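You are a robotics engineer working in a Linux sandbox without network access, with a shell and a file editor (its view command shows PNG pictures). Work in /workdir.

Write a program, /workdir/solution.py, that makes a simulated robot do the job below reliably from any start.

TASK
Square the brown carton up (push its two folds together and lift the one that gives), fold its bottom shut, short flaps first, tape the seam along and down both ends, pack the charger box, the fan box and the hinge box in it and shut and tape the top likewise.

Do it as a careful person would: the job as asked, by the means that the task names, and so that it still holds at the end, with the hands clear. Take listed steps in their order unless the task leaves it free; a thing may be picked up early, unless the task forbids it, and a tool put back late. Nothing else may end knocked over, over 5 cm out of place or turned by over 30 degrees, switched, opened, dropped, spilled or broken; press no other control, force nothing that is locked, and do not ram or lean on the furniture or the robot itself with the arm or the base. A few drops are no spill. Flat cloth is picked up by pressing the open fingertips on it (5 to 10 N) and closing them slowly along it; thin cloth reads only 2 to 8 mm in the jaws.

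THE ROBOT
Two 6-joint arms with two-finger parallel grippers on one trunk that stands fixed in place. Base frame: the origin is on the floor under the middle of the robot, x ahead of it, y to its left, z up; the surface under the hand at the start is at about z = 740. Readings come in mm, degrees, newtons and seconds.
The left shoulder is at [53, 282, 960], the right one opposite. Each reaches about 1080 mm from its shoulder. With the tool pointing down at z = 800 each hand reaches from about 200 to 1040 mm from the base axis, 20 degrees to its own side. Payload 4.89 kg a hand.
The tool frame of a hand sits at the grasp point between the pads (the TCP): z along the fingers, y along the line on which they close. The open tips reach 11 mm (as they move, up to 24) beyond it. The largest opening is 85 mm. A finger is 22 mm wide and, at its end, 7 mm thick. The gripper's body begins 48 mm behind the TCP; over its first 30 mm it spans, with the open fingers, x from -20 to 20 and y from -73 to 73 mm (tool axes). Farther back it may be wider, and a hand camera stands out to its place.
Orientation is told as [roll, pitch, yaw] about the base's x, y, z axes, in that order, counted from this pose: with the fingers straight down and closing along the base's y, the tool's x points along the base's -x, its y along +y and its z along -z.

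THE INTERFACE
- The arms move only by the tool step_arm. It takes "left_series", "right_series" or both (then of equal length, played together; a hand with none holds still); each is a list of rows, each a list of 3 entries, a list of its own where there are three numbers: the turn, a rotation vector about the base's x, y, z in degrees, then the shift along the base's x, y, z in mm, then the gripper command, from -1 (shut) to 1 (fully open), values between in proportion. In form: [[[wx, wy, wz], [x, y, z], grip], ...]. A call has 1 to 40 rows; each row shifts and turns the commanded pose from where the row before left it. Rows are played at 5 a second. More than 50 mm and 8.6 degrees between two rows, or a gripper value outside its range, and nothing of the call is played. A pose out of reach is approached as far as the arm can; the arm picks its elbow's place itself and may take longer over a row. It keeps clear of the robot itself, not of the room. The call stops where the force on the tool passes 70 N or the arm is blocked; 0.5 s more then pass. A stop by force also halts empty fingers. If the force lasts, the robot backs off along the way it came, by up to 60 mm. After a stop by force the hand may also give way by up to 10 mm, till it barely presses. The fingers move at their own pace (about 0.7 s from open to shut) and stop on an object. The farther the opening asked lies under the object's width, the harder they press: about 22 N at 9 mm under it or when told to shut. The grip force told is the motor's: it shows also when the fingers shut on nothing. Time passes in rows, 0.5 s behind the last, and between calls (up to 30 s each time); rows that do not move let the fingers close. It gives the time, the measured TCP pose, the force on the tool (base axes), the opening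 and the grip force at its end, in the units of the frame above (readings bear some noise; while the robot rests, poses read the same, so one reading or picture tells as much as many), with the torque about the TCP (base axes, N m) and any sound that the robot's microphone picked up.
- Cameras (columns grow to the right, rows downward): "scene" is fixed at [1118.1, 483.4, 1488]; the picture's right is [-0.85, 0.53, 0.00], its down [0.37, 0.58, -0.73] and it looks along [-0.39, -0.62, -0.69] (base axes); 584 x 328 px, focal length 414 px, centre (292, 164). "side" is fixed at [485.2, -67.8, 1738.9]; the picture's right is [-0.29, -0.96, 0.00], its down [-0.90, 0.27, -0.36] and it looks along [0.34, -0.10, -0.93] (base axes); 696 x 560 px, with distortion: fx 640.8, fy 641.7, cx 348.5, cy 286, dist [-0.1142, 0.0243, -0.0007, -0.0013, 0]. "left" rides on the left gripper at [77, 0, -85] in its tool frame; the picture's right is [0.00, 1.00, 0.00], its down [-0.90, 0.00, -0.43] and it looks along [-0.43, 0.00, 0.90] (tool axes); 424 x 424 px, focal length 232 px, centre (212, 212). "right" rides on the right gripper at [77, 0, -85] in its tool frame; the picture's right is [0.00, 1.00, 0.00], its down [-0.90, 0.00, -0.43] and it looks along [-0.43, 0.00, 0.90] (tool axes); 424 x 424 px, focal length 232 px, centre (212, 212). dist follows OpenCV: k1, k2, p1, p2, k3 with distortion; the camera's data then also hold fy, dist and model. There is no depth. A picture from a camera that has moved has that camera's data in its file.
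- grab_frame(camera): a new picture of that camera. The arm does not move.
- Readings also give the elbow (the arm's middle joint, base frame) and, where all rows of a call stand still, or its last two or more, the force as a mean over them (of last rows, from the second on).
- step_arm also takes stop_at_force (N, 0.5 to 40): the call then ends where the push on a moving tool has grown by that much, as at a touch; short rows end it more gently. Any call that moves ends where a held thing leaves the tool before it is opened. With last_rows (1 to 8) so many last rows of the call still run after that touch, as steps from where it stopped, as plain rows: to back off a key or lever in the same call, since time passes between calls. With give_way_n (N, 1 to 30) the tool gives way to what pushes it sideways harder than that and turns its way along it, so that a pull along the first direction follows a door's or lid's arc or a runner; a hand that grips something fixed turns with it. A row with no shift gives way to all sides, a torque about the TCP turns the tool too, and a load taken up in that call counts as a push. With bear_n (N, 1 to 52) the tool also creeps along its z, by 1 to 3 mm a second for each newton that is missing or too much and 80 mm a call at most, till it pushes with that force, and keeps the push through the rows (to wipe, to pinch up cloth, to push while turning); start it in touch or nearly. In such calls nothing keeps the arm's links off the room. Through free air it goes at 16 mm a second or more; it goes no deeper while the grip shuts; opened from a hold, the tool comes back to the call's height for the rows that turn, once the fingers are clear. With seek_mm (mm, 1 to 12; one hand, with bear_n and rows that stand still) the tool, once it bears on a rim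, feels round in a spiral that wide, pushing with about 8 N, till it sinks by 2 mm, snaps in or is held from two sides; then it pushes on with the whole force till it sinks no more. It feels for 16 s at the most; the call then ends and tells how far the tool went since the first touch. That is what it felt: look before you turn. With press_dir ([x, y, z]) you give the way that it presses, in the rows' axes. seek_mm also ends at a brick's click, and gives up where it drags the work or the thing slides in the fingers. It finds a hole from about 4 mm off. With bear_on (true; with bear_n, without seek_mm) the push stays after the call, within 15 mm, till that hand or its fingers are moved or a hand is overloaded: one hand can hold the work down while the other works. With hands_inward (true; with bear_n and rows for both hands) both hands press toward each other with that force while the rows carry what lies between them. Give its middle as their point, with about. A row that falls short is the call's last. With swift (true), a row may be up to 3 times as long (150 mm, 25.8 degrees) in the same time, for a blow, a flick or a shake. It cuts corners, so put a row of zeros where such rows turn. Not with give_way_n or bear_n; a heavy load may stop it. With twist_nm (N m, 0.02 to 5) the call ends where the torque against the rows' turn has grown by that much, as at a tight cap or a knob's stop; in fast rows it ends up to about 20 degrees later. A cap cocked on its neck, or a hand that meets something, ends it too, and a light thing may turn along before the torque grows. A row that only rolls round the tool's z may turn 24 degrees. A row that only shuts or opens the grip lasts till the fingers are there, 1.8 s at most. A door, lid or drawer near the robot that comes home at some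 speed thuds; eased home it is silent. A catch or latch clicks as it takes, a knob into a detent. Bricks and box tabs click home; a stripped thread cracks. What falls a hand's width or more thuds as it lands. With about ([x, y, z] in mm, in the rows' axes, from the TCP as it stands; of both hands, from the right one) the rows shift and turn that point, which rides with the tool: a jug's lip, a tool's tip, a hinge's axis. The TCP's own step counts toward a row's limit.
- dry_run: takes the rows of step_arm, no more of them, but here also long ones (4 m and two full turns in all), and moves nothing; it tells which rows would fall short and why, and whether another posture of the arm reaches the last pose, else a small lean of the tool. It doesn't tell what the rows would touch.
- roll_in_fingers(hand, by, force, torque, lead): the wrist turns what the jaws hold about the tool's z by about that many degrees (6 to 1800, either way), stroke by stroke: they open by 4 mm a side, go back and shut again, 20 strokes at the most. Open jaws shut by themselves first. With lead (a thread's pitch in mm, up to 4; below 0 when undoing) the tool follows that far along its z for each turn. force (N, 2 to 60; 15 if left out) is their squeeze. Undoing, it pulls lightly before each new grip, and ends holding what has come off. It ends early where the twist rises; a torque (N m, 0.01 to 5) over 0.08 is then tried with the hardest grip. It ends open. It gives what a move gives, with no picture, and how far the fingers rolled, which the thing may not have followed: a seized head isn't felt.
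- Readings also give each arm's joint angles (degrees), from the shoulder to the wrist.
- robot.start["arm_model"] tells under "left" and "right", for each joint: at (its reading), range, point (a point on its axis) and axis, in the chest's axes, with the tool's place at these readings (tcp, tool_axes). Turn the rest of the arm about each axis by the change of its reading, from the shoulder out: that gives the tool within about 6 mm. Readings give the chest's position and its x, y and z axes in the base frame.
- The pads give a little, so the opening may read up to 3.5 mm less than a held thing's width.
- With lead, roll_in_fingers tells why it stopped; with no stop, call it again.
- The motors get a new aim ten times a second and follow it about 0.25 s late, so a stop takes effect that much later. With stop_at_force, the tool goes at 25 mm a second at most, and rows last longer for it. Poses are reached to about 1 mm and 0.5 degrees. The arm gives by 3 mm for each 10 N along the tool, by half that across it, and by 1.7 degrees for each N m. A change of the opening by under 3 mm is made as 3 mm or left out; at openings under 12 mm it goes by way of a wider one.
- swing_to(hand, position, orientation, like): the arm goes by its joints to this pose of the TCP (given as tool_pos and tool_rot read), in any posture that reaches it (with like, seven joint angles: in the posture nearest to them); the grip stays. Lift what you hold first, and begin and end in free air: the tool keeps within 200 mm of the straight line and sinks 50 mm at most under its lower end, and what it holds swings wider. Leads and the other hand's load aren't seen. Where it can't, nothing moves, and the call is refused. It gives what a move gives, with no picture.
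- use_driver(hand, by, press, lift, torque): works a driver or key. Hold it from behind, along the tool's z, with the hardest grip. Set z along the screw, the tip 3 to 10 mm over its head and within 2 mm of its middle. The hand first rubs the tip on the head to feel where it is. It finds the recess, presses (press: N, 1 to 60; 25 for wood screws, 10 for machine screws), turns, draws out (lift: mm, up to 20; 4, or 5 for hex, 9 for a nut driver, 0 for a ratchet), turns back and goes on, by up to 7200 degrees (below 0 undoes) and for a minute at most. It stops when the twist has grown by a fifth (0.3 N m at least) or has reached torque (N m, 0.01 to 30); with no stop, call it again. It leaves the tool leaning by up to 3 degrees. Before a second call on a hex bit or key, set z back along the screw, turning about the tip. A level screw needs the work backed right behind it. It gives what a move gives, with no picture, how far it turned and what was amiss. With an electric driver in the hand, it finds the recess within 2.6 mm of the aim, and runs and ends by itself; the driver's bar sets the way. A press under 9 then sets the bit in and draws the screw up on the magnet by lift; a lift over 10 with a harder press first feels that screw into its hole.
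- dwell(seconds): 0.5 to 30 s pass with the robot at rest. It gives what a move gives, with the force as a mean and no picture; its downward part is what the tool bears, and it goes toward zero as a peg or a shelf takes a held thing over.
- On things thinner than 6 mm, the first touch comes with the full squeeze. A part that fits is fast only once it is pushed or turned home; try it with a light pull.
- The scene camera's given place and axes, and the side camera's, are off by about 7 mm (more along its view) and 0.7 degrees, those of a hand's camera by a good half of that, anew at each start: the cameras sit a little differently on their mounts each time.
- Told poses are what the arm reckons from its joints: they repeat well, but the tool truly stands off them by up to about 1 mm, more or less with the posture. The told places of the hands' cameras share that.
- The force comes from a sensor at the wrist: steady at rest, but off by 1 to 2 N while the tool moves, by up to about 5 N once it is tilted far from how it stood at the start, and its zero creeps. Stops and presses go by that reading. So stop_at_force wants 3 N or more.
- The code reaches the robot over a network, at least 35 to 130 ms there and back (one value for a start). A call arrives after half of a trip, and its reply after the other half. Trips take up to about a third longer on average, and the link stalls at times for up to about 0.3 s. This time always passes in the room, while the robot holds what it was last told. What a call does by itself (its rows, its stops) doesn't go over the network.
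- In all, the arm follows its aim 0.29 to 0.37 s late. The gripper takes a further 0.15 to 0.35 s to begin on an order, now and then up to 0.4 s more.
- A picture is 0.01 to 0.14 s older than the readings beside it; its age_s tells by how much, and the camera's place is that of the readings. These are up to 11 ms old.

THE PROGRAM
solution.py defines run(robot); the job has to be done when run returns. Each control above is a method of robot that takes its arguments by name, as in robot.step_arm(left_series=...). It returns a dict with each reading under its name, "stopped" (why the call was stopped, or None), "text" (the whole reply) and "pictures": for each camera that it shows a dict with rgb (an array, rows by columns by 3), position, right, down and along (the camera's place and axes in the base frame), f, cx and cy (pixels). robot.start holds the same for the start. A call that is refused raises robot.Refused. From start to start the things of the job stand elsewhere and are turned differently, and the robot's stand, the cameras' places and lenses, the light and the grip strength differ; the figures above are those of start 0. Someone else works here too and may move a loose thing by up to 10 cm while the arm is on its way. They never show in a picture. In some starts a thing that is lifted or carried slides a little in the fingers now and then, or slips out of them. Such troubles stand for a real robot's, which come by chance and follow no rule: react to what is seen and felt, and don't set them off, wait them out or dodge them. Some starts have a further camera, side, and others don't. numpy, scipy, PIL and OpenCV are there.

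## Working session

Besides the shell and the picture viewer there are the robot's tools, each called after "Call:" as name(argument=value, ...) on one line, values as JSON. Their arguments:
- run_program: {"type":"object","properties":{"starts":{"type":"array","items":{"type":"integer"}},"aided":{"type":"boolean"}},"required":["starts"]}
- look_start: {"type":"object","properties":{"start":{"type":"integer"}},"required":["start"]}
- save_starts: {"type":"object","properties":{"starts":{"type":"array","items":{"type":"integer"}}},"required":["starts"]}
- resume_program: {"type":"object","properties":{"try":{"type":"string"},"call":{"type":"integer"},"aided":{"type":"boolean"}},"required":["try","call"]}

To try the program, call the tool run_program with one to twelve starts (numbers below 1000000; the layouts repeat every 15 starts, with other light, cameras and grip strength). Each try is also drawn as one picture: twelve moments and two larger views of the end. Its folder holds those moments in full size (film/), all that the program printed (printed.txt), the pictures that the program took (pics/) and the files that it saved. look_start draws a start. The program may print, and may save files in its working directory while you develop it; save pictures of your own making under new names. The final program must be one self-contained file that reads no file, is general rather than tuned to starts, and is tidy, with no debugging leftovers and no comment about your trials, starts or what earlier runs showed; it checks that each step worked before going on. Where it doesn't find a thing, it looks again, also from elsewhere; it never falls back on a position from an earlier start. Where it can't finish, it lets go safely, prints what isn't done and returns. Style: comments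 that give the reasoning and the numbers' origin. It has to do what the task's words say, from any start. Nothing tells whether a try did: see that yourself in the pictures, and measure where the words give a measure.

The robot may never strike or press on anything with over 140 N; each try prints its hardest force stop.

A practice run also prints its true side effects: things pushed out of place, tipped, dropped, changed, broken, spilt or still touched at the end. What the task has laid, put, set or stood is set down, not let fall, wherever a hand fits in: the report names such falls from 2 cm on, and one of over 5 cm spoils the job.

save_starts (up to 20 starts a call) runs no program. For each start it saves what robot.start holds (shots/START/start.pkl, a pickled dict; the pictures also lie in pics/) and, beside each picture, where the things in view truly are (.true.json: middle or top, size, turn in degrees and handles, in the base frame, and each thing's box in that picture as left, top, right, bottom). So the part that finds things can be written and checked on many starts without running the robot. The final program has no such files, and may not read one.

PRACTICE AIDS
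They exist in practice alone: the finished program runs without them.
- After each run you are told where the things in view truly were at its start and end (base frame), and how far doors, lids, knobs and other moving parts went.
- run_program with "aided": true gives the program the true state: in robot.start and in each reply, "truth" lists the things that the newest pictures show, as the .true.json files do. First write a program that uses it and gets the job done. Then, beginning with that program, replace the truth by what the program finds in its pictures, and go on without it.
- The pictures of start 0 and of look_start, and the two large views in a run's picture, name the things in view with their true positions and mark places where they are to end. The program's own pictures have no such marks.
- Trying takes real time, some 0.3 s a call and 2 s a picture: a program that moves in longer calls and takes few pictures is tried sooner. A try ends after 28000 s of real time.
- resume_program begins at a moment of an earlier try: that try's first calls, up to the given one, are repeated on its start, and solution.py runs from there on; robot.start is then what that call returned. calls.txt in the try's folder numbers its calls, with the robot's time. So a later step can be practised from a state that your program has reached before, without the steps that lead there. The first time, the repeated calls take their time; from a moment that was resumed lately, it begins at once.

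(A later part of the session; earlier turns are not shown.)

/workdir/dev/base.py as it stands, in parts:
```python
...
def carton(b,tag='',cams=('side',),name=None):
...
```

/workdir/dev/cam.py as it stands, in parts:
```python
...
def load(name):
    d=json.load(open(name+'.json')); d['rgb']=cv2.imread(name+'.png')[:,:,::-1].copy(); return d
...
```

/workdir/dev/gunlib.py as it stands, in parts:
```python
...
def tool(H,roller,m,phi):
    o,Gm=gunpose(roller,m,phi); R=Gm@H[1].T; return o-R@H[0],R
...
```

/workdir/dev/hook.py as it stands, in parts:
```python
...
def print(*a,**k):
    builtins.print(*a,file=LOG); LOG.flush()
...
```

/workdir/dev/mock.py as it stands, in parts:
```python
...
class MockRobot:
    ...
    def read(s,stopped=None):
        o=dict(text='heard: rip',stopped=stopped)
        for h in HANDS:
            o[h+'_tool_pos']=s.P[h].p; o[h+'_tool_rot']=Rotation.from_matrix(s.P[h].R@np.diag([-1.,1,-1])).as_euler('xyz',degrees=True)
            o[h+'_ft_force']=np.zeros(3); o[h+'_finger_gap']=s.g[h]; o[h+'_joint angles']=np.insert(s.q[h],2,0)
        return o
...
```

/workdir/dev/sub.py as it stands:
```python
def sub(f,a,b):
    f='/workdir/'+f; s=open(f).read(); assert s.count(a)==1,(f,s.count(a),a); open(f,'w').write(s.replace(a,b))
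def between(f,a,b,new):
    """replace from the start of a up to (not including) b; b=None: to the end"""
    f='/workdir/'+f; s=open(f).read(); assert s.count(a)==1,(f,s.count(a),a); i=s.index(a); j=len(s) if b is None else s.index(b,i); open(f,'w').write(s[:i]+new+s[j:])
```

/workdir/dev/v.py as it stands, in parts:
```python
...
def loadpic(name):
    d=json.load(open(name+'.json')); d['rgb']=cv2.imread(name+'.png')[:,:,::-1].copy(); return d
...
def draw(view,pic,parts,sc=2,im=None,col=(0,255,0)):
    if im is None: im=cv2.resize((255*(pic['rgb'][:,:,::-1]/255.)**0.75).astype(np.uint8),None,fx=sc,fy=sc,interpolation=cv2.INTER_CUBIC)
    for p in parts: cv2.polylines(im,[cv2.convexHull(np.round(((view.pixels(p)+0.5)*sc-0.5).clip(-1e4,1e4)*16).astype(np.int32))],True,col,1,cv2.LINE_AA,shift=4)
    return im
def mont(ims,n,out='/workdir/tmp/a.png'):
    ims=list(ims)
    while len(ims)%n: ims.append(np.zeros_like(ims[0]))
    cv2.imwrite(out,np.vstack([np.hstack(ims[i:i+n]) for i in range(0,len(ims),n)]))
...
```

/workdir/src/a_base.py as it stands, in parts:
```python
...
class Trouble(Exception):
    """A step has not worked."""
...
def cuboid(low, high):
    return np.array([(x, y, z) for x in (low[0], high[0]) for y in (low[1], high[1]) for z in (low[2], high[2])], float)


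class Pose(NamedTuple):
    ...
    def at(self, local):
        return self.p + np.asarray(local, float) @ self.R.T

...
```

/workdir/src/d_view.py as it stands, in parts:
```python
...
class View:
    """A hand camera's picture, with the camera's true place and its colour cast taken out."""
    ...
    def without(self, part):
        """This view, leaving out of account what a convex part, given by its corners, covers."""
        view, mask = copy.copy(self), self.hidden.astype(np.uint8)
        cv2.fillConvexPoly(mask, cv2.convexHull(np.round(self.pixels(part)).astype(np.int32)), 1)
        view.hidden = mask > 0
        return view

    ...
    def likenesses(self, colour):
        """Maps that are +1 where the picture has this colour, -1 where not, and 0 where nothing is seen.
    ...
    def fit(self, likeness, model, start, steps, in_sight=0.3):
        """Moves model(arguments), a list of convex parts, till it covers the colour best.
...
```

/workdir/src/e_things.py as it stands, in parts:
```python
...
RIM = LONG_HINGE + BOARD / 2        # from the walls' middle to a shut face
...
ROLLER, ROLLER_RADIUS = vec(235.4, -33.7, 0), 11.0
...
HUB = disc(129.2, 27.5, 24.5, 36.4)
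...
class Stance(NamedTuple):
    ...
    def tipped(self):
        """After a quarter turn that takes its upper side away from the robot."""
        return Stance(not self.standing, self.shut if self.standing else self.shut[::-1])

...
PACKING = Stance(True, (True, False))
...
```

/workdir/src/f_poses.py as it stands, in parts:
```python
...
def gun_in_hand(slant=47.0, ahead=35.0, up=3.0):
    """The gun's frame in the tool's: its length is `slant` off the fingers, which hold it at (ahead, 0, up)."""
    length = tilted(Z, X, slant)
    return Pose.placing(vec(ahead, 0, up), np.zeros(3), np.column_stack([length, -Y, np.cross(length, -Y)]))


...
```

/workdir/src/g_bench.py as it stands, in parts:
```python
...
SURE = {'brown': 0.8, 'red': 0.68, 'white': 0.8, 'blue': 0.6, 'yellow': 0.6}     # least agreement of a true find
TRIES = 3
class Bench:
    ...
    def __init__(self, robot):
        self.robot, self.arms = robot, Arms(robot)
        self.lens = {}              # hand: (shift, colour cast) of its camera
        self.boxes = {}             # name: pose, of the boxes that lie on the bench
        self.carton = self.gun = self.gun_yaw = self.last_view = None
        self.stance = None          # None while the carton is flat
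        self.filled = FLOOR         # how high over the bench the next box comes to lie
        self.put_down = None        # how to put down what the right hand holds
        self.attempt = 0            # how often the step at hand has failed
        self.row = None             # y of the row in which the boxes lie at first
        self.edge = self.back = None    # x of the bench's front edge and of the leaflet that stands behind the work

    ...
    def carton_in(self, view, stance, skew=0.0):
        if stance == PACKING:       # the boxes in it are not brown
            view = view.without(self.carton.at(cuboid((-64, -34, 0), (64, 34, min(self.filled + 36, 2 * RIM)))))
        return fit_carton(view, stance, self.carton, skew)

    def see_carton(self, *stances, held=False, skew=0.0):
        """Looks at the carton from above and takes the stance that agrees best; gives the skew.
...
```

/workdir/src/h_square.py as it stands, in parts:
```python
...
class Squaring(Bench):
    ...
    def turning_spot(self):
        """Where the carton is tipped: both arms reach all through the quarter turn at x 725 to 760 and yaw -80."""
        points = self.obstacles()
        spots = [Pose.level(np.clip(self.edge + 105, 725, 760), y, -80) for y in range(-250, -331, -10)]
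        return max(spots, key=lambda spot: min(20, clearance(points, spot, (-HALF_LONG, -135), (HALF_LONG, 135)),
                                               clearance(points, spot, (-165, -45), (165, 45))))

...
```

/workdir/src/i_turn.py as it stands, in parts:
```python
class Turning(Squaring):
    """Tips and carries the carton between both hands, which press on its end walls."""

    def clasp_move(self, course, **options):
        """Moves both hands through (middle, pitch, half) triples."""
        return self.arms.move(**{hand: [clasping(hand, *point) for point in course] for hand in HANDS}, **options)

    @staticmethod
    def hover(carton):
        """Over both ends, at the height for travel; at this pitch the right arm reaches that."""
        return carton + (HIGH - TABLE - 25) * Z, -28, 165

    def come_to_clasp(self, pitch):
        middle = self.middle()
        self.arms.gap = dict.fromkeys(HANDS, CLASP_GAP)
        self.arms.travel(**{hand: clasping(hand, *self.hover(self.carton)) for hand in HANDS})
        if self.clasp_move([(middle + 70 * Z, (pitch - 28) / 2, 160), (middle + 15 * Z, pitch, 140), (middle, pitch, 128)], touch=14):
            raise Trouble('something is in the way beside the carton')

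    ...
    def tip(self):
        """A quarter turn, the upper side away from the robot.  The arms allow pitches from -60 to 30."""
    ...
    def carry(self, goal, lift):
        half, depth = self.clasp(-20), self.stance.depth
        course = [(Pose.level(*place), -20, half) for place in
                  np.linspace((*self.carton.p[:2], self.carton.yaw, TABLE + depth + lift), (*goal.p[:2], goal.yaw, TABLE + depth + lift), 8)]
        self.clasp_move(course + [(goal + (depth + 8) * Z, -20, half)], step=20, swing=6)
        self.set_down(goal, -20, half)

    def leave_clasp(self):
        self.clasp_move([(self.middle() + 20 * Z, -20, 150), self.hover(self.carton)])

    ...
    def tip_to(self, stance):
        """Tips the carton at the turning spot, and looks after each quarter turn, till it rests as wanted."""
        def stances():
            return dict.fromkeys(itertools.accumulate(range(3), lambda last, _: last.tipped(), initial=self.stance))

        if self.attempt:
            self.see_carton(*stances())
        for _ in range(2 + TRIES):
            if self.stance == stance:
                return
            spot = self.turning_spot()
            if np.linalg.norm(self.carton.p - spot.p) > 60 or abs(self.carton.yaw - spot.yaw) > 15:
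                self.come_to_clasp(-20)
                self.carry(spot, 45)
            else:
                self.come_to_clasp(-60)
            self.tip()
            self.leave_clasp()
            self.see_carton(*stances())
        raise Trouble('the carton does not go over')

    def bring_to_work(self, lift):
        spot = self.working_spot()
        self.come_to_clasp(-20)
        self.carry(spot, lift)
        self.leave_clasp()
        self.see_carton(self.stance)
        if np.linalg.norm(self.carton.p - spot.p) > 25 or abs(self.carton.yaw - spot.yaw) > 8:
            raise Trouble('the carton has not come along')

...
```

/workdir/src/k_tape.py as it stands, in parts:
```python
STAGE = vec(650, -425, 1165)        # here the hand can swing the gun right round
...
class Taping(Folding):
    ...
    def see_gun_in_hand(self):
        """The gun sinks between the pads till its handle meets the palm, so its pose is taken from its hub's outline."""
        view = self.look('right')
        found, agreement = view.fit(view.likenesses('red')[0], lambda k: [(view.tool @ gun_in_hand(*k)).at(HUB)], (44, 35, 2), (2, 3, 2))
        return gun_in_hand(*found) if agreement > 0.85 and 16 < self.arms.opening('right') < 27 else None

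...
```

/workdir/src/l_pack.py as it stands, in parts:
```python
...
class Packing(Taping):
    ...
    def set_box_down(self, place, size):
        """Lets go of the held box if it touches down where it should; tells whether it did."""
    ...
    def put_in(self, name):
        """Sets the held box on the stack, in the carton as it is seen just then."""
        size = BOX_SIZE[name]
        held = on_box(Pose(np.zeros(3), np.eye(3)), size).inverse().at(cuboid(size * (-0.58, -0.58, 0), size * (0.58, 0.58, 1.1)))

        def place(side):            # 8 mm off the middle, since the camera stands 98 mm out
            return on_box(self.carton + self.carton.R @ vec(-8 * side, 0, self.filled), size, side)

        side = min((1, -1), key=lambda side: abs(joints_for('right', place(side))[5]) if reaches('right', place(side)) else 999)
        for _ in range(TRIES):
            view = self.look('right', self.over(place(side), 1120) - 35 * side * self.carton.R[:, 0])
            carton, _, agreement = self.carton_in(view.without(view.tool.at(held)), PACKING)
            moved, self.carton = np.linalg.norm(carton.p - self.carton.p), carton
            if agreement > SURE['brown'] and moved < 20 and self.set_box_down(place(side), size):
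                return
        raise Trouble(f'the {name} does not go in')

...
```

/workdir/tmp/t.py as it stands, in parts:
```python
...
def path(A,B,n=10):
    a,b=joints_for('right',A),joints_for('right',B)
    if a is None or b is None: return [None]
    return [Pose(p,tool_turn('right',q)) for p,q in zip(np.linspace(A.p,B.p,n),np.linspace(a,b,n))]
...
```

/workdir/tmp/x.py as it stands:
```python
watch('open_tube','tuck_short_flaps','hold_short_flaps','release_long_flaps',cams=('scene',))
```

```bash
cd /workdir && ls runs/048_start8/pics | head -40; cat dev/mo.py dev/v.py dev/crop.py
```

```text
000_left.json
000_left.png
000_right.json
000_right.png
000_scene.json
000_scene.png
000_side.json
000_side.png
004_left.json
004_left.png
005_right.json
005_right.png
017_right.json
017_right.png
033_scene.json
033_scene.png
053_right.json
053_right.png
069_right.json
069_right.png
086_right.json
086_right.png
096_scene.json
096_scene.png
106_scene.json
106_scene.png
113_right.json
113_right.png
116_right.json
116_right.png
132_right.json
132_right.png
133_scene.json
133_scene.png
134_side.json
134_side.png
142_right.json
142_right.png
150_right.json
150_right.png
#!/usr/bin/env python3
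"""mo.py out cols scale files... : montage"""
import sys,cv2,numpy as np,os
out,n,sc=sys.argv[1],int(sys.argv[2]),float(sys.argv[3]); fs=sys.argv[4:]
ims=[]
for f in fs:
    im=cv2.imread(f); im=cv2.resize(im,None,fx=sc,fy=sc,interpolation=cv2.INTER_CUBIC if sc>1 else cv2.INTER_AREA)
    m=im.mean()
    if m<110: im=(255*(im/255.)**0.75).astype(np.uint8)
    cv2.putText(im,os.path.basename(f)[:-4],(4,16),0,0.55,(0,255,0),1); ims.append(im)
H=max(i.shape[0] for i in ims); W=max(i.shape[1] for i in ims)
ims=[cv2.copyMakeBorder(i,0,H-i.shape[0],0,W-i.shape[1],cv2.BORDER_CONSTANT) for i in ims]
while len(ims)%n: ims.append(np.zeros_like(ims[0]))
cv2.imwrite(out,np.vstack([np.hstack(ims[i:i+n]) for i in range(0,len(ims),n)]))
import json,glob,pickle,time
for f in sorted(glob.glob('/workdir/src/*.py')): exec(compile(open(f).read(),f,'exec'))
np.set_printoptions(precision=1,suppress=True,linewidth=200)
def loadpic(name):
    d=json.load(open(name+'.json')); d['rgb']=cv2.imread(name+'.png')[:,:,::-1].copy(); return d
def toolof(pic):
    ax=np.column_stack([-np.array(pic['down']),pic['right'],pic['along']]); R=Rotation.from_matrix(ax@CAMERA_AXES.T).as_matrix()
    return Pose(vec(*pic['position'])-R@CAMERA_AT,R)
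def truth(name):
    d=json.load(open(name+'.true.json'))
    return {t['name']:t for t in d} if isinstance(d,list) else d
def draw(view,pic,parts,sc=2,im=None,col=(0,255,0)):
    if im is None: im=cv2.resize((255*(pic['rgb'][:,:,::-1]/255.)**0.75).astype(np.uint8),None,fx=sc,fy=sc,interpolation=cv2.INTER_CUBIC)
    for p in parts: cv2.polylines(im,[cv2.convexHull(np.round(((view.pixels(p)+0.5)*sc-0.5).clip(-1e4,1e4)*16).astype(np.int32))],True,col,1,cv2.LINE_AA,shift=4)
    return im
def mont(ims,n,out='/workdir/tmp/a.png'):
    ims=list(ims)
    while len(ims)%n: ims.append(np.zeros_like(ims[0]))
    cv2.imwrite(out,np.vstack([np.hstack(ims[i:i+n]) for i in range(0,len(ims),n)]))
_cal={}
def cview(d,n):
    h=n[0]
    if (d,h) not in _cal:
        P=[loadpic(f'{d}/{h}{k}') for k in '01']; _cal[d,h]=(camera_shift(P),View(P[0]).cast)
    pic=loadpic(f'{d}/{n}'); sh,cast=_cal[d,h]; return View(pic,sh,cast),pic
#!/usr/bin/env python3
"""crop.py out cols scale file:x0,y0,x1,y1 ..."""
import sys,cv2,numpy as np,os
out,n,sc=sys.argv[1],int(sys.argv[2]),float(sys.argv[3]); ims=[]
for a in sys.argv[4:]:
    f,r=a.split(':'); x0,y0,x1,y1=map(int,r.split(',')); im=cv2.imread(f)[y0:y1,x0:x1]
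    im=cv2.resize(im,None,fx=sc,fy=sc,interpolation=cv2.INTER_CUBIC); im=(255*(im/255.)**0.7).astype(np.uint8); ims.append(im)
H=max(i.shape[0] for i in ims); W=max(i.shape[1] for i in ims)
ims=[cv2.copyMakeBorder(i,0,H-i.shape[0],0,W-i.shape[1],cv2.BORDER_CONSTANT) for i in ims]
while len(ims)%n: ims.append(np.zeros_like(ims[0]))
cv2.imwrite(out,np.vstack([np.hstack(ims[i:i+n]) for i in range(0,len(ims),n)]))
```

```bash
cd /workdir && cat > tmp/g8.py <<'E'
exec(open('dev/v.py').read())
import sys
ims=[]
for d,names in (('runs/048_start8',['132_right','142_right']),('runs/048_start1',['132_right'])):
    st=pickle.load(open(d+'/state_1.pkl','rb'))['job']; lens=st['lens']['right']
    print(lens)
    import os
    names=[n[:-4] for n in sorted(os.listdir(d+'/pics')) if n.endswith('right.png')]
    for n in names:
        pic=loadpic(f'{d}/pics/{n}'); v=View(pic,*lens)
        if abs(v.tool.p-STAGE).max()>6: continue
        L=v.likenesses('red')[0]
        k,q=v.fit(L,lambda k: [(v.tool @ gun_in_hand(*k)).at(HUB)], (44, 35, 2), (2, 3, 2))
        print(d,n,k,q)
        if len(ims)<8 and (d.endswith('8') and len(ims)<4 or len(ims)<6 and d.endswith('1')):
            ims.append(draw(v,pic,[(v.tool@gun_in_hand(*k)).at(HUB)],sc=1)); ims.append(cv2.cvtColor(((L+1)*127).astype(np.uint8),cv2.COLOR_GRAY2BGR))
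mont(ims,3*1+1)
E
python3 tmp/g8.py
```

```text
(array([ 0.7, -1.9,  2. ]), array([-0., -0.], dtype=float32))
runs/048_start8 132_right [49.5 33.9 10. ] 0.8396698672121299
runs/048_start8 142_right [48.8 34.2  8.7] 0.8990811327786132
runs/048_start8 180_right [48.7 32.9  6.3] 0.8718637087458805
runs/048_start8 229_right [50.  32.5  7. ] 0.8943547084784752
(array([0.6, 2. , 0.8]), array([-0.1,  0. ], dtype=float32))
runs/048_start1 133_right [48.4 33.7  8.3] 0.968285383015485
runs/048_start1 183_right [49.  33.8  8.4] 0.9778296360044467
```

View /workdir/tmp/a.png

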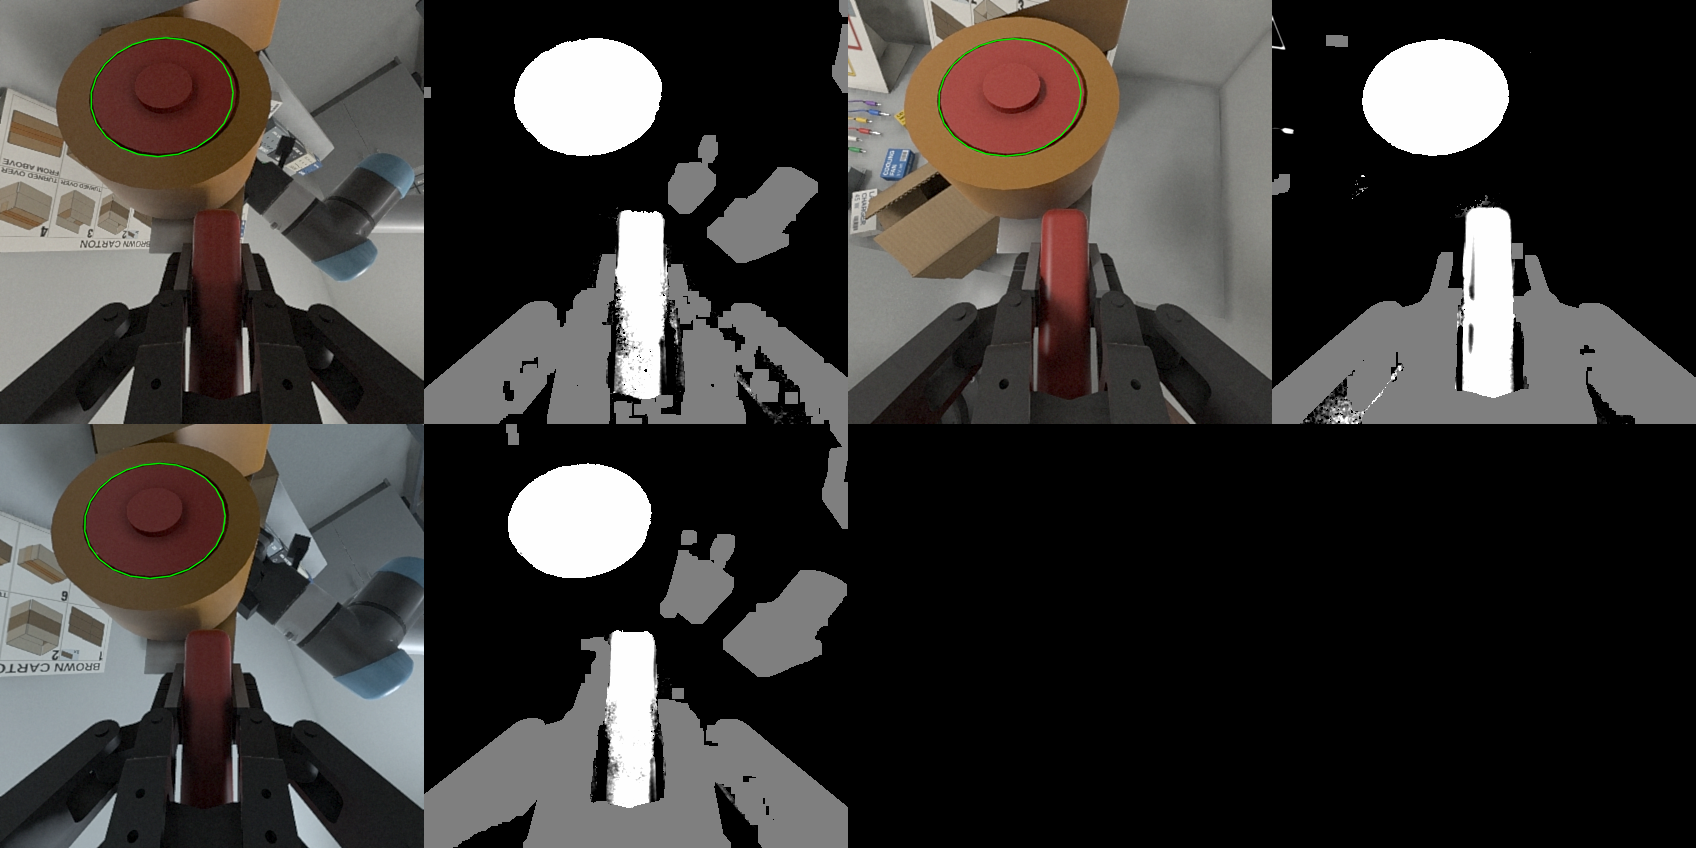

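```bash
cd /workdir && cat > tmp/g8.py <<'E'
exec(open('dev/v.py').read())
import os
for s in (8,1,2,14,6):
    d=f'runs/048_start{s}'
    st=pickle.load(open(d+'/state_1.pkl','rb'))['job']; lens=st['lens']['right']
    names=[n[:-4] for n in sorted(os.listdir(d+'/pics')) if n.endswith('right.png')]
    for n in names:
        pic=loadpic(f'{d}/pics/{n}'); v=View(pic,*lens)
        if abs(v.tool.p-STAGE).max()>6: continue
        L=v.likenesses('red')[0]
        k,q=v.fit(L,lambda k: [(v.tool @ gun_in_hand(*k)).at(HUB)], (44, 35, 2), (2, 3, 2))
        k2,q2=v.fit(L,lambda k: [(v.tool @ gun_in_hand(*k[:3])).at(HUB+k[3]*Y)], (44, 35, 2,0), (2, 3, 2,2))
        print(d,n,k,round(q,2),k2,round(q2,2),gun_in_hand(*k).at(ROLLER),gun_in_hand(*k2[:3]).at(ROLLER))
E
python3 tmp/g8.py
```

```text
runs/048_start8 132_right [49.5 33.9 10. ] 0.84 [46.8 37.7  1.8 -2.3] 0.99 [146.8  33.7 138.3] [143.   33.7 136.5]
runs/048_start8 142_right [48.8 34.2  8.7] 0.9 [46.4 37.3  2.  -1.8] 0.99 [145.6  33.7 139.1] [142.2  33.7 137.9]
runs/048_start8 180_right [48.7 32.9  6.3] 0.87 [47.2 35.5  1.3 -1.8] 0.99 [147.9  33.7 138.4] [145.7  33.7 136.8]
runs/048_start8 229_right [50.  32.5  7. ] 0.89 [47.9 35.8  0.6 -1.7] 0.99 [151.   33.7 135.8] [147.6  33.7 134.4]
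runs/048_start1 133_right [48.4 33.7  8.3] 0.97 [46.8 35.9  3.7 -1.3] 0.99 [145.3  33.7 140.2] [143.   33.7 139.2]
runs/048_start1 183_right [49.  33.8  8.4] 0.98 [47.9 35.5  4.9 -1. ] 0.99 [146.7  33.7 138.5] [145.   33.7 137.7]
runs/048_start2 134_right [43.4 32.4  4.4] 0.99 [42.9 33.4  2.9 -0.6] 0.99 [136.3  33.7 150.4] [135.5  33.7 149.8]
runs/048_start2 183_right [42.9 29.7  1.9] 0.99 [43.  29.5  2.2  0. ] 0.99 [138.7  33.7 152. ] [138.8  33.7 152. ]
runs/048_start14 132_right [39.8 34.3  4.6] 0.99 [39.9 34.1  4.8 -0.4] 0.99 [125.3  33.7 157.4] [125.4  33.7 157.5]
runs/048_start14 182_right [39.5 34.4  3.5] 0.99 [39.6 34.1  4.   0.2] 0.99 [125.2  33.7 157.3] [125.3  33.7 157.6]
runs/048_start6 134_right [47.5 34.9  3.5] 0.99 [46.6 36.2  0.8 -0.5] 0.99 [145.5  33.7 138. ] [144.1  33.7 137.6]
runs/048_start6 182_right [48.  35.1  2.8] 0.99 [48.  35.3  2.5 -0.1] 0.99 [147.   33.7 136. ] [146.9  33.7 135.9]
```

```bash
cd /workdir && cat > tmp/ed.py <<'E'
import sys; sys.path.insert(0,'dev')
from sub import *
sub('src/k_tape.py','''        found, agreement = view.fit(view.likenesses('red')[0], lambda k: [(view.tool @ gun_in_hand(*k)).at(HUB)], (44, 35, 2), (2, 3, 2))
        return gun_in_hand(*found) if agreement''','''        found, agreement = view.fit(view.likenesses('red')[0], lambda k: [(view.tool @ gun_in_hand(*k[:3])).at(HUB + k[3] * Y)],
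                                    (44, 35, 2, 0), (2, 3, 2, 2))       # the last one takes up the camera's error in aim
        return gun_in_hand(*found[:3]) if agreement''')
between('src/i_turn.py','''        """Tips the carton at the turning spot, and''','''    def bring_to_work''','''        """Tips the carton at the turning spot, and looks after each quarter turn, till it rests as wanted."""
        if self.attempt:
            self.see_carton(*self.either or [self.stance])
        for _ in range(2 + TRIES):
            self.either = None
            if self.stance == stance:
                return
            spot = self.turning_spot()
            if np.linalg.norm(self.carton.p - spot.p) > 60 or abs(self.carton.yaw - spot.yaw) > 15:
                self.come_to_clasp(-20)
                self.carry(spot, 45)
            else:
                self.come_to_clasp(-60)
            self.either = self.stance.tipped(), self.stance
            self.tip()
            self.leave_clasp()
            self.see_carton(*self.either)
        raise Trouble('the carton does not go over')

''')
sub('src/i_turn.py','''which press on its end walls."""
''','''which press on its end walls."""

    either = None                   # the two stances that the carton may be in, till a quarter turn has been looked at
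''')
sub('src/g_bench.py','''        if stance == PACKING:       # the boxes in it are not brown
            view = view.without(self.carton.at(cuboid((-64, -34, 0), (64, 34, min(self.filled + 36, 2 * RIM)))))''',
'''        if stance == PACKING and self.stack:        # the boxes in it are not brown
            view = view.without(self.carton.at(cuboid((-64, -34, 0), (64, 34, self.stack))))''')
sub('src/g_bench.py','''        self.put_down = None ''','''        self.stack = 0              # how high the boxes in the carton may reach, with the one last let go there
        self.put_down = None ''')
sub('src/l_pack.py','''            if agreement > SURE['brown'] and moved < 20 and self.set_box_down(place(side), size):
                return''','''            if agreement > SURE['brown'] and moved < 20 and self.set_box_down(place(side), size):
                self.stack = self.filled + size[2]
                return''')
E
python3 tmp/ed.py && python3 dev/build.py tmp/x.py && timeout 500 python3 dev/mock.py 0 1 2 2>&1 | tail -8
```

```text
built 1660 lines
0 t829  733,-239,-80 715,-230,-42 725,-250,-80 715,-230,-42 drag hin [956.  53.]>[670.   19.3] drag fan [1026.    4.]>[800.   -0.7]
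1 t799  734,-309,-80 715,-270,-38 725,-320,-80 715,-230,-42 drag hin [996. -64.]>[820. -79.]
2 t791  731,-240,-80 718,-230,-42 725,-250,-80 718,-230,-42 drag hin [942.  69.]>[800.  -2.]
```

Call:
run_program(starts=[16,17,19,20,21,22,23,24,25,26,28,29], aided=true)

```text
start 16: the program ran to its end; ended at 573 s after 258 calls; force stops 0; side effects: none; picture: runs/049_start16/film.png
truly, at the start (base frame, mm): brown carton middle [761.0, -295.0, 742.0], turned -61.0 degrees; charger box middle [675.0, -76.0, 758.0], turned 147.0 degrees; brown carton inside top [722.0, -317.0, 818.0], turned -61.0 degrees; fan box middle [847.0, -52.0, 752.0], turned 57.0 degrees; hinge box middle [996.0, -64.0, 753.0], turned 143.0 degrees; green plug middle [836.0, 60.0, 746.0], turned 1.0 degrees; brown carton front bottom flap middle [684.0, -338.0, 742.0], turned to 0.0 degrees (shut 90.0, open 0.0); brown carton left bottom flap middle [670.0, -306.0, 748.0], turned to 0.0 degrees (shut 90.0, open 0.0); brown carton back bottom flap middle [757.0, -469.0, 751.0], turned to 0.0 degrees (shut 90.0, open 0.0); white plug middle [866.0, 84.0, 746.0], turned 1.0 degrees; red plug middle [894.0, 52.0, 747.0], turned 179.0 degrees; brown carton left wall middle [744.0, -264.0, 748.0], turned to 2.0 degrees (shut 90.0, open 0.0); yellow plug middle [926.0, 84.0, 746.0], turned 1.0 degrees; brown carton back wall middle [834.0, -426.0, 751.0], turned to 178.0 degrees (shut 90.0, open 0.0); blue plug middle [956.0, 52.0, 747.0], turned 1.0 degrees; brown carton left top flap middle [818.0, -223.0, 748.0], turned to 0.0 degrees (shut 90.0, open 0.0)
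truly, at the end (base frame, mm): brown carton middle [699.0, -334.0, 866.0], turned -30.0 degrees; charger box middle [675.0, -76.0, 758.0], turned 147.0 degrees; brown carton inside top [738.0, -267.0, 911.0], turned -30.0 degrees; fan box middle [847.0, -52.0, 752.0], turned 57.0 degrees; hinge box middle [996.0, -64.0, 753.0], turned 143.0 degrees; brown carton back bottom flap middle [760.0, -235.0, 917.0], turned to 90.3 degrees (shut 90.0, open 0.0); brown carton front bottom flap middle [718.0, -301.0, 917.0], turned to 90.3 degrees (shut 90.0, open 0.0); brown carton right bottom flap middle [803.0, -304.0, 913.0], turned to 90.0 degrees (shut 90.0, open 0.0); brown carton left bottom flap middle [674.0, -231.0, 906.0], turned to 100.4 degrees (shut 90.0, open 0.0); brown carton back wall middle [779.0, -202.0, 866.0], turned to 91.3 degrees (shut 90.0, open 0.0); brown carton right wall middle [836.0, -324.0, 866.0], turned to 88.7 degrees (shut 90.0, open 0.0); brown carton left wall middle [642.0, -212.0, 866.0], turned to 88.7 degrees (shut 90.0, open 0.0); brown carton back top flap middle [779.0, -203.0, 778.0], turned to 0.9 degrees (shut 90.0, open 0.0); brown carton front top flap middle [700.0, -333.0, 778.0], turned to 0.8 degrees (shut 90.0, open 0.0); brown carton right top flap middle [836.0, -324.0, 782.0], turned to -0.0 degrees (shut 90.0, open 0.0); brown carton left top flap middle [642.0, -212.0, 782.0], turned to 0.0 degrees (shut 90.0, open 0.0)
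truly, parts that move: brown carton front bottom flap turns from 90 (shut) to 0 (open) degrees: 0 at the start, 0 to 90.4 on the way, 90.3 at the end; brown carton left bottom flap turns from 90 (shut) to 0 (open) degrees: 0 at the start, 0 to 169.3 on the way, 100.4 at the end; brown carton back bottom flap turns from 90 (shut) to 0 (open) degrees: 0 at the start, 0 to 90.3 on the way, 90.3 at the end; brown carton left wall turns from 90 (shut) to 0 (open) degrees: 2 at the start, 2 to 135 on the way, 88.7 at the end; brown carton back wall turns from 90 (shut) to 0 (open) degrees: 178 at the start, 45 to 178 on the way, 91.3 at the end; brown carton left top flap turns from 90 (shut) to 0 (open) degrees: 0 at the start, 0 to 0 on the way, 0 at the end; brown carton back top flap turns from 90 (shut) to 0 (open) degrees: -0 at the start, -0.2 to 1.3 on the way, 0.9 at the end; brown carton front top flap turns from 90 (shut) to 0 (open) degrees: 0 at the start, 0 to 1.4 on the way, 0.8 at the end
!! taping the bottom: the roller does not find the carton #140 press<along_end<lay_tape
!! turning the carton over: a pose is out of the right hand's reach #237 travel<come_to_clasp<tip_to
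!! turning the carton over: a pose is out of the right hand's reach #243 travel<come_to_clasp<tip_to
!! turning the carton over: a pose is out of the right hand's reach #249 travel<come_to_clasp<tip_to
!! turning the carton over: a pose is out of the right hand's reach #255 travel<come_to_clasp<tip_to
FAILED turning the carton over

start 17: the program ran to its end; ended at 890 s after 382 calls; force stops 0; side effects: none; picture: runs/049_start17/film.png
truly, at the start (base frame, mm): brown carton middle [795.0, -165.0, 742.0], turned -90.0 degrees; charger box middle [680.0, 5.0, 758.0], turned -7.0 degrees; brown carton inside top [750.0, -165.0, 818.0], turned -90.0 degrees; fan box middle [820.0, 25.0, 752.0], turned 0.0 degrees; hinge box middle [942.0, 69.0, 753.0], turned 162.0 degrees; brown carton back bottom flap middle [706.0, -315.0, 751.0], turned to 0.0 degrees (shut 90.0, open 0.0); brown carton back wall middle [795.0, -315.0, 751.0], turned to 178.0 degrees (shut 90.0, open 0.0); red tape gun middle [809.0, -573.0, 769.0], turned 5.0 degrees; brown carton front bottom flap middle [706.0, -165.0, 742.0], turned to 0.0 degrees (shut 90.0, open 0.0); brown carton back top flap middle [884.0, -315.0, 751.0], turned to 0.0 degrees (shut 90.0, open 0.0); green plug middle [836.0, 160.0, 746.0], turned 1.0 degrees; brown carton left bottom flap middle [710.0, -130.0, 748.0], turned to 0.0 degrees (shut 90.0, open 0.0); white plug middle [866.0, 184.0, 746.0], turned 1.0 degrees; red plug middle [894.0, 152.0, 747.0], turned 179.0 degrees; brown carton left wall middle [795.0, -130.0, 748.0], turned to 2.0 degrees (shut 90.0, open 0.0); yellow plug middle [926.0, 184.0, 746.0], turned 1.0 degrees
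truly, at the end (base frame, mm): brown carton middle [777.0, -163.0, 792.0], turned -42.0 degrees; charger box middle [736.0, -226.0, 765.0], turned -41.0 degrees; brown carton inside top [726.0, -221.0, 748.0], turned -42.0 degrees; fan box middle [734.0, -225.0, 795.0], turned -41.0 degrees; hinge box middle [734.0, -224.0, 820.0], turned 139.0 degrees; brown carton front top flap middle [751.0, -192.0, 843.0], turned to 90.3 degrees (shut 90.0, open 0.0); brown carton back top flap middle [702.0, -251.0, 843.0], turned to 90.3 degrees (shut 90.0, open 0.0); brown carton left top flap middle [672.0, -172.0, 839.0], turned to 89.9 degrees (shut 90.0, open 0.0); brown carton right top flap middle [781.0, -270.0, 839.0], turned to 89.9 degrees (shut 90.0, open 0.0); brown carton back wall middle [676.0, -279.0, 792.0], turned to 90.8 degrees (shut 90.0, open 0.0); brown carton left wall middle [643.0, -147.0, 792.0], turned to 89.2 degrees (shut 90.0, open 0.0); brown carton right wall middle [810.0, -296.0, 792.0], turned to 89.2 degrees (shut 90.0, open 0.0); brown carton front bottom flap middle [751.0, -192.0, 742.0], turned to 90.0 degrees (shut 90.0, open 0.0); brown carton back bottom flap middle [702.0, -251.0, 742.0], turned to 90.0 degrees (shut 90.0, open 0.0); brown carton left bottom flap middle [672.0, -172.0, 745.0], turned to 89.7 degrees (shut 90.0, open 0.0); brown carton right bottom flap middle [781.0, -271.0, 745.0], turned to 89.7 degrees (shut 90.0, open 0.0)
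truly, parts that move: brown carton back bottom flap turns from 90 (shut) to 0 (open) degrees: 0 at the start, 0 to 90.5 on the way, 90 at the end; brown carton back wall turns from 90 (shut) to 0 (open) degrees: 178 at the start, 45 to 178 on the way, 90.8 at the end; brown carton front bottom flap turns from 90 (shut) to 0 (open) degrees: 0 at the start, 0 to 90.6 on the way, 90 at the end; brown carton back top flap turns from 90 (shut) to 0 (open) degrees: 0 at the start, -0.6 to 90.3 on the way, 90.3 at the end; brown carton left bottom flap turns from 90 (shut) to 0 (open) degrees: 0 at the start, 0 to 163 on the way, 89.7 at the end; brown carton left wall turns from 90 (shut) to 0 (open) degrees: 2 at the start, 2 to 135 on the way, 89.2 at the end; brown carton left top flap turns from 90 (shut) to 0 (open) degrees: 0 at the start, 0 to 94.2 on the way, 89.9 at the end; brown carton front top flap turns from 90 (shut) to 0 (open) degrees: 0 at the start, -0.1 to 90.3 on the way, 90.3 at the end
DONE

start 19: the program ran to its end; ended at 868 s after 383 calls; force stops 0; side effects: none; picture: runs/049_start19/film.png
truly, at the start (base frame, mm): brown carton middle [845.0, -165.0, 742.0], turned -90.0 degrees; charger box middle [725.0, -16.0, 758.0], turned 10.0 degrees; brown carton inside top [800.0, -165.0, 818.0], turned -90.0 degrees; fan box middle [852.0, 29.0, 752.0], turned 67.0 degrees; hinge box middle [1011.0, 12.0, 753.0], turned -82.0 degrees; brown carton back bottom flap middle [756.0, -315.0, 751.0], turned to 0.0 degrees (shut 90.0, open 0.0); brown carton back wall middle [845.0, -315.0, 751.0], turned to 178.0 degrees (shut 90.0, open 0.0); brown carton front bottom flap middle [756.0, -165.0, 742.0], turned to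 0.0 degrees (shut 90.0, open 0.0); brown carton left bottom flap middle [760.0, -130.0, 748.0], turned to 0.0 degrees (shut 90.0, open 0.0); brown carton back top flap middle [934.0, -315.0, 751.0], turned to 0.0 degrees (shut 90.0, open 0.0); brown carton left wall middle [845.0, -130.0, 748.0], turned to 2.0 degrees (shut 90.0, open 0.0); red tape gun middle [859.0, -573.0, 769.0], turned 5.0 degrees; green plug middle [886.0, 160.0, 746.0], turned 1.0 degrees; brown carton front top flap middle [934.0, -165.0, 742.0], turned to 0.0 degrees (shut 90.0, open 0.0); white plug middle [916.0, 184.0, 746.0], turned 1.0 degrees; brown carton left top flap middle [930.0, -130.0, 748.0], turned to 0.0 degrees (shut 90.0, open 0.0)
truly, at the end (base frame, mm): brown carton middle [823.0, -164.0, 792.0], turned -42.0 degrees; charger box middle [781.0, -228.0, 765.0], turned -41.0 degrees; brown carton inside top [772.0, -221.0, 748.0], turned -42.0 degrees; fan box middle [781.0, -227.0, 795.0], turned 139.0 degrees; hinge box middle [778.0, -228.0, 820.0], turned -42.0 degrees; brown carton front top flap middle [798.0, -192.0, 843.0], turned to 90.3 degrees (shut 90.0, open 0.0); brown carton back top flap middle [748.0, -252.0, 843.0], turned to 90.3 degrees (shut 90.0, open 0.0); brown carton right top flap middle [827.0, -272.0, 839.0], turned to 89.9 degrees (shut 90.0, open 0.0); brown carton left top flap middle [719.0, -172.0, 839.0], turned to 89.9 degrees (shut 90.0, open 0.0); brown carton back wall middle [722.0, -280.0, 792.0], turned to 91.3 degrees (shut 90.0, open 0.0); brown carton right wall middle [856.0, -297.0, 792.0], turned to 88.7 degrees (shut 90.0, open 0.0); brown carton left wall middle [690.0, -147.0, 792.0], turned to 88.7 degrees (shut 90.0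, open 0.0); brown carton front bottom flap middle [798.0, -192.0, 742.0], turned to 90.0 degrees (shut 90.0, open 0.0); brown carton back bottom flap middle [748.0, -252.0, 742.0], turned to 90.0 degrees (shut 90.0, open 0.0); brown carton right bottom flap middle [827.0, -272.0, 745.0], turned to 89.7 degrees (shut 90.0, open 0.0); brown carton left bottom flap middle [719.0, -172.0, 745.0], turned to 89.7 degrees (shut 90.0, open 0.0)
truly, parts that move: brown carton back bottom flap turns from 90 (shut) to 0 (open) degrees: 0 at the start, 0 to 90.4 on the way, 90 at the end; brown carton back wall turns from 90 (shut) to 0 (open) degrees: 178 at the start, 45 to 178 on the way, 91.3 at the end; brown carton front bottom flap turns from 90 (shut) to 0 (open) degrees: 0 at the start, 0 to 90.5 on the way, 90 at the end; brown carton left bottom flap turns from 90 (shut) to 0 (open) degrees: 0 at the start, 0 to 171.5 on the way, 89.7 at the end; brown carton back top flap turns from 90 (shut) to 0 (open) degrees: 0 at the start, -1 to 90.3 on the way, 90.3 at the end; brown carton left wall turns from 90 (shut) to 0 (open) degrees: 2 at the start, 2 to 135 on the way, 88.7 at the end; brown carton front top flap turns from 90 (shut) to 0 (open) degrees: 0 at the start, 0 to 90.3 on the way, 90.3 at the end; brown carton left top flap turns from 90 (shut) to 0 (open) degrees: 0 at the start, 0 to 93.9 on the way, 89.9 at the end
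DONE

start 20: the program ran to its end; ended at 888 s after 381 calls; force stops 0; side effects: none; picture: runs/049_start20/film.png
truly, at the start (base frame, mm): brown carton middle [845.0, -215.0, 742.0], turned -90.0 degrees; charger box middle [740.0, 2.0, 758.0], turned 54.0 degrees; brown carton inside top [800.0, -215.0, 818.0], turned -90.0 degrees; fan box middle [870.0, 20.0, 752.0], turned 148.0 degrees; hinge box middle [1015.0, -59.0, 753.0], turned 2.0 degrees; brown carton back bottom flap middle [756.0, -365.0, 751.0], turned to 0.0 degrees (shut 90.0, open 0.0); brown carton left bottom flap middle [760.0, -180.0, 748.0], turned to 0.0 degrees (shut 90.0, open 0.0); green plug middle [886.0, 110.0, 746.0], turned 1.0 degrees; brown carton front bottom flap middle [756.0, -215.0, 742.0], turned to 0.0 degrees (shut 90.0, open 0.0); brown carton back wall middle [845.0, -365.0, 751.0], turned to 178.0 degrees (shut 90.0, open 0.0); white plug middle [916.0, 134.0, 746.0], turned 1.0 degrees
truly, at the end (base frame, mm): brown carton middle [822.0, -169.0, 792.0], turned -42.0 degrees; charger box middle [776.0, -235.0, 765.0], turned -41.0 degrees; brown carton inside top [770.0, -227.0, 748.0], turned -42.0 degrees; fan box middle [776.0, -237.0, 795.0], turned 140.0 degrees; hinge box middle [775.0, -237.0, 820.0], turned -41.0 degrees; brown carton front top flap middle [796.0, -198.0, 843.0], turned to 90.2 degrees (shut 90.0, open 0.0); brown carton back top flap middle [746.0, -257.0, 843.0], turned to 90.2 degrees (shut 90.0, open 0.0); brown carton left top flap middle [717.0, -178.0, 839.0], turned to 89.9 degrees (shut 90.0, open 0.0); brown carton right top flap middle [826.0, -277.0, 839.0], turned to 89.9 degrees (shut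 90.0, open 0.0); brown carton back wall middle [721.0, -285.0, 792.0], turned to 90.9 degrees (shut 90.0, open 0.0); brown carton left wall middle [688.0, -153.0, 792.0], turned to 89.1 degrees (shut 90.0, open 0.0); brown carton right wall middle [854.0, -302.0, 792.0], turned to 89.1 degrees (shut 90.0, open 0.0); brown carton front bottom flap middle [796.0, -198.0, 742.0], turned to 90.0 degrees (shut 90.0, open 0.0); brown carton back bottom flap middle [746.0, -257.0, 742.0], turned to 90.0 degrees (shut 90.0, open 0.0); brown carton left bottom flap middle [717.0, -178.0, 745.0], turned to 89.7 degrees (shut 90.0, open 0.0); brown carton right bottom flap middle [826.0, -277.0, 745.0], turned to 89.7 degrees (shut 90.0, open 0.0)
truly, parts that move: brown carton back bottom flap turns from 90 (shut) to 0 (open) degrees: 0 at the start, 0 to 90.3 on the way, 90 at the end; brown carton left bottom flap turns from 90 (shut) to 0 (open) degrees: 0 at the start, 0 to 169.2 on the way, 89.7 at the end; brown carton front bottom flap turns from 90 (shut) to 0 (open) degrees: 0 at the start, 0 to 90.3 on the way, 90 at the end; brown carton back wall turns from 90 (shut) to 0 (open) degrees: 178 at the start, 45 to 178 on the way, 90.9 at the end; brown carton left wall turns from 90 (shut) to 0 (open) degrees: 2 at the start, 2 to 135 on the way, 89.1 at the end; brown carton left top flap turns from 90 (shut) to 0 (open) degrees: 0 at the start, 0 to 93.7 on the way, 89.9 at the end; brown carton back top flap turns from 90 (shut) to 0 (open) degrees: 0 at the start, -0.6 to 90.3 on the way, 90.2 at the end; brown carton front top flap turns from 90 (shut) to 0 (open) degrees: 0 at the start, 0 to 90.3 on the way, 90.2 at the end
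DONE

start 21: the program ran to its end; ended at 1076 s after 473 calls; force stops 0; side effects: none; picture: runs/049_start21/film.png
truly, at the start (base frame, mm): brown carton middle [820.0, -227.0, 742.0], turned -116.0 degrees; charger box middle [820.0, -4.0, 758.0], turned 86.0 degrees; brown carton inside top [780.0, -207.0, 818.0], turned -116.0 degrees; fan box middle [685.0, -36.0, 752.0], turned 35.0 degrees; hinge box middle [938.0, -6.0, 753.0], turned 77.0 degrees; green plug middle [836.0, 160.0, 746.0], turned 1.0 degrees; brown carton back bottom flap middle [673.0, -321.0, 751.0], turned to 0.0 degrees (shut 90.0, open 0.0); white plug middle [866.0, 184.0, 746.0], turned 1.0 degrees; red plug middle [894.0, 152.0, 747.0], turned 179.0 degrees; brown carton back wall middle [753.0, -361.0, 751.0], turned to 178.0 degrees (shut 90.0, open 0.0); brown carton front bottom flap middle [740.0, -187.0, 742.0], turned to 0.0 degrees (shut 90.0, open 0.0); yellow plug middle [926.0, 184.0, 746.0], turned 1.0 degrees; brown carton left bottom flap middle [759.0, -158.0, 748.0], turned to 0.0 degrees (shut 90.0, open 0.0); blue plug middle [956.0, 152.0, 747.0], turned 1.0 degrees; purple plug middle [984.0, 184.0, 746.0], turned 179.0 degrees; brown carton left wall middle [835.0, -196.0, 748.0], turned to 2.0 degrees (shut 90.0, open 0.0)
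truly, at the end (base frame, mm): brown carton middle [775.0, -167.0, 792.0], turned -42.0 degrees; charger box middle [734.0, -230.0, 765.0], turned -41.0 degrees; fan box middle [734.0, -229.0, 795.0], turned -41.0 degrees; hinge box middle [732.0, -228.0, 820.0], turned -40.0 degrees; brown carton front top flap middle [749.0, -195.0, 843.0], turned to 90.2 degrees (shut 90.0, open 0.0); brown carton back top flap middle [700.0, -255.0, 843.0], turned to 90.2 degrees (shut 90.0, open 0.0); brown carton right top flap middle [779.0, -274.0, 839.0], turned to 89.9 degrees (shut 90.0, open 0.0); brown carton left top flap middle [670.0, -176.0, 839.0], turned to 89.9 degrees (shut 90.0, open 0.0); brown carton back wall middle [674.0, -283.0, 792.0], turned to 90.9 degrees (shut 90.0, open 0.0); brown carton right wall middle [808.0, -299.0, 792.0], turned to 89.1 degrees (shut 90.0, open 0.0); brown carton left wall middle [641.0, -151.0, 792.0], turned to 89.1 degrees (shut 90.0, open 0.0); brown carton front bottom flap middle [749.0, -195.0, 742.0], turned to 90.0 degrees (shut 90.0, open 0.0); brown carton back bottom flap middle [700.0, -255.0, 742.0], turned to 90.0 degrees (shut 90.0, open 0.0); brown carton right bottom flap middle [779.0, -274.0, 745.0], turned to 89.7 degrees (shut 90.0, open 0.0); green plug middle [836.0, 160.0, 746.0], turned 1.0 degrees; white plug middle [866.0, 184.0, 746.0], turned 1.0 degrees
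truly, parts that move: brown carton back bottom flap turns from 90 (shut) to 0 (open) degrees: 0 at the start, 0 to 90.5 on the way, 90 at the end; brown carton back wall turns from 90 (shut) to 0 (open) degrees: 178 at the start, 45 to 178 on the way, 90.9 at the end; brown carton front bottom flap turns from 90 (shut) to 0 (open) degrees: 0 at the start, 0 to 90.4 on the way, 90 at the end; brown carton left bottom flap turns from 90 (shut) to 0 (open) degrees: 0 at the start, 0 to 150.8 on the way, 89.7 at the end; brown carton left wall turns from 90 (shut) to 0 (open) degrees: 2 at the start, 2 to 135 on the way, 89.1 at the end; brown carton back top flap turns from 90 (shut) to 0 (open) degrees: 0 at the start, 0 to 90.3 on the way, 90.2 at the end; brown carton left top flap turns from 90 (shut) to 0 (open) degrees: 0 at the start, 0 to 93.8 on the way, 89.9 at the end; brown carton front top flap turns from 90 (shut) to 0 (open) degrees: 0 at the start, 0 to 90.3 on the way, 90.2 at the end
!! packing the hinge box: the thing has slipped out of the fingers #255 move<take_box<pack
!! taping the top: the tape has not taken #391 tape<g
DONE

start 22: the program ran to its end; ended at 920 s after 389 calls; force stops 0; side effects: none; picture: runs/049_start22/film.png
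truly, at the start (base frame, mm): brown carton middle [806.0, -189.0, 742.0], turned -108.0 degrees; charger box middle [704.0, 26.0, 758.0], turned 37.0 degrees; brown carton inside top [764.0, -175.0, 818.0], turned -108.0 degrees; fan box middle [889.0, 37.0, 752.0], turned 124.0 degrees; hinge box middle [1009.0, 36.0, 753.0], turned -74.0 degrees; brown carton back bottom flap middle [675.0, -304.0, 751.0], turned to 0.0 degrees (shut 90.0, open 0.0); brown carton back wall middle [759.0, -332.0, 751.0], turned to 178.0 degrees (shut 90.0, open 0.0); brown carton back top flap middle [844.0, -359.0, 751.0], turned to 0.0 degrees (shut 90.0, open 0.0); brown carton front bottom flap middle [722.0, -162.0, 742.0], turned to 0.0 degrees (shut 90.0, open 0.0); red tape gun middle [853.0, -604.0, 769.0], turned 16.0 degrees; brown carton left bottom flap middle [736.0, -130.0, 748.0], turned to 0.0 degrees (shut 90.0, open 0.0); brown carton left wall middle [817.0, -156.0, 748.0], turned to 2.0 degrees (shut 90.0, open 0.0); green plug middle [836.0, 160.0, 746.0], turned 1.0 degrees; brown carton front top flap middle [891.0, -217.0, 742.0], turned to 0.0 degrees (shut 90.0, open 0.0); brown carton left top flap middle [898.0, -182.0, 748.0], turned to 0.0 degrees (shut 90.0, open 0.0)
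truly, at the end (base frame, mm): brown carton middle [775.0, -164.0, 792.0], turned -41.0 degrees; charger box middle [732.0, -228.0, 765.0], turned -41.0 degrees; brown carton inside top [724.0, -222.0, 748.0], turned -41.0 degrees; fan box middle [731.0, -228.0, 795.0], turned 140.0 degrees; hinge box middle [730.0, -228.0, 820.0], turned 139.0 degrees; brown carton front top flap middle [750.0, -193.0, 843.0], turned to 90.2 degrees (shut 90.0, open 0.0); brown carton back top flap middle [701.0, -253.0, 843.0], turned to 90.2 degrees (shut 90.0, open 0.0); brown carton left top flap middle [670.0, -174.0, 839.0], turned to 89.9 degrees (shut 90.0, open 0.0); brown carton right top flap middle [780.0, -272.0, 839.0], turned to 89.9 degrees (shut 90.0, open 0.0); brown carton back wall middle [675.0, -281.0, 792.0], turned to 91.1 degrees (shut 90.0, open 0.0); brown carton left wall middle [641.0, -149.0, 792.0], turned to 88.9 degrees (shut 90.0, open 0.0); brown carton right wall middle [809.0, -297.0, 792.0], turned to 88.9 degrees (shut 90.0, open 0.0); brown carton front bottom flap middle [750.0, -193.0, 742.0], turned to 90.0 degrees (shut 90.0, open 0.0); brown carton back bottom flap middle [701.0, -253.0, 742.0], turned to 90.0 degrees (shut 90.0, open 0.0); brown carton left bottom flap middle [670.0, -174.0, 745.0], turned to 89.7 degrees (shut 90.0, open 0.0); brown carton right bottom flap middle [780.0, -272.0, 745.0], turned to 89.7 degrees (shut 90.0, open 0.0)
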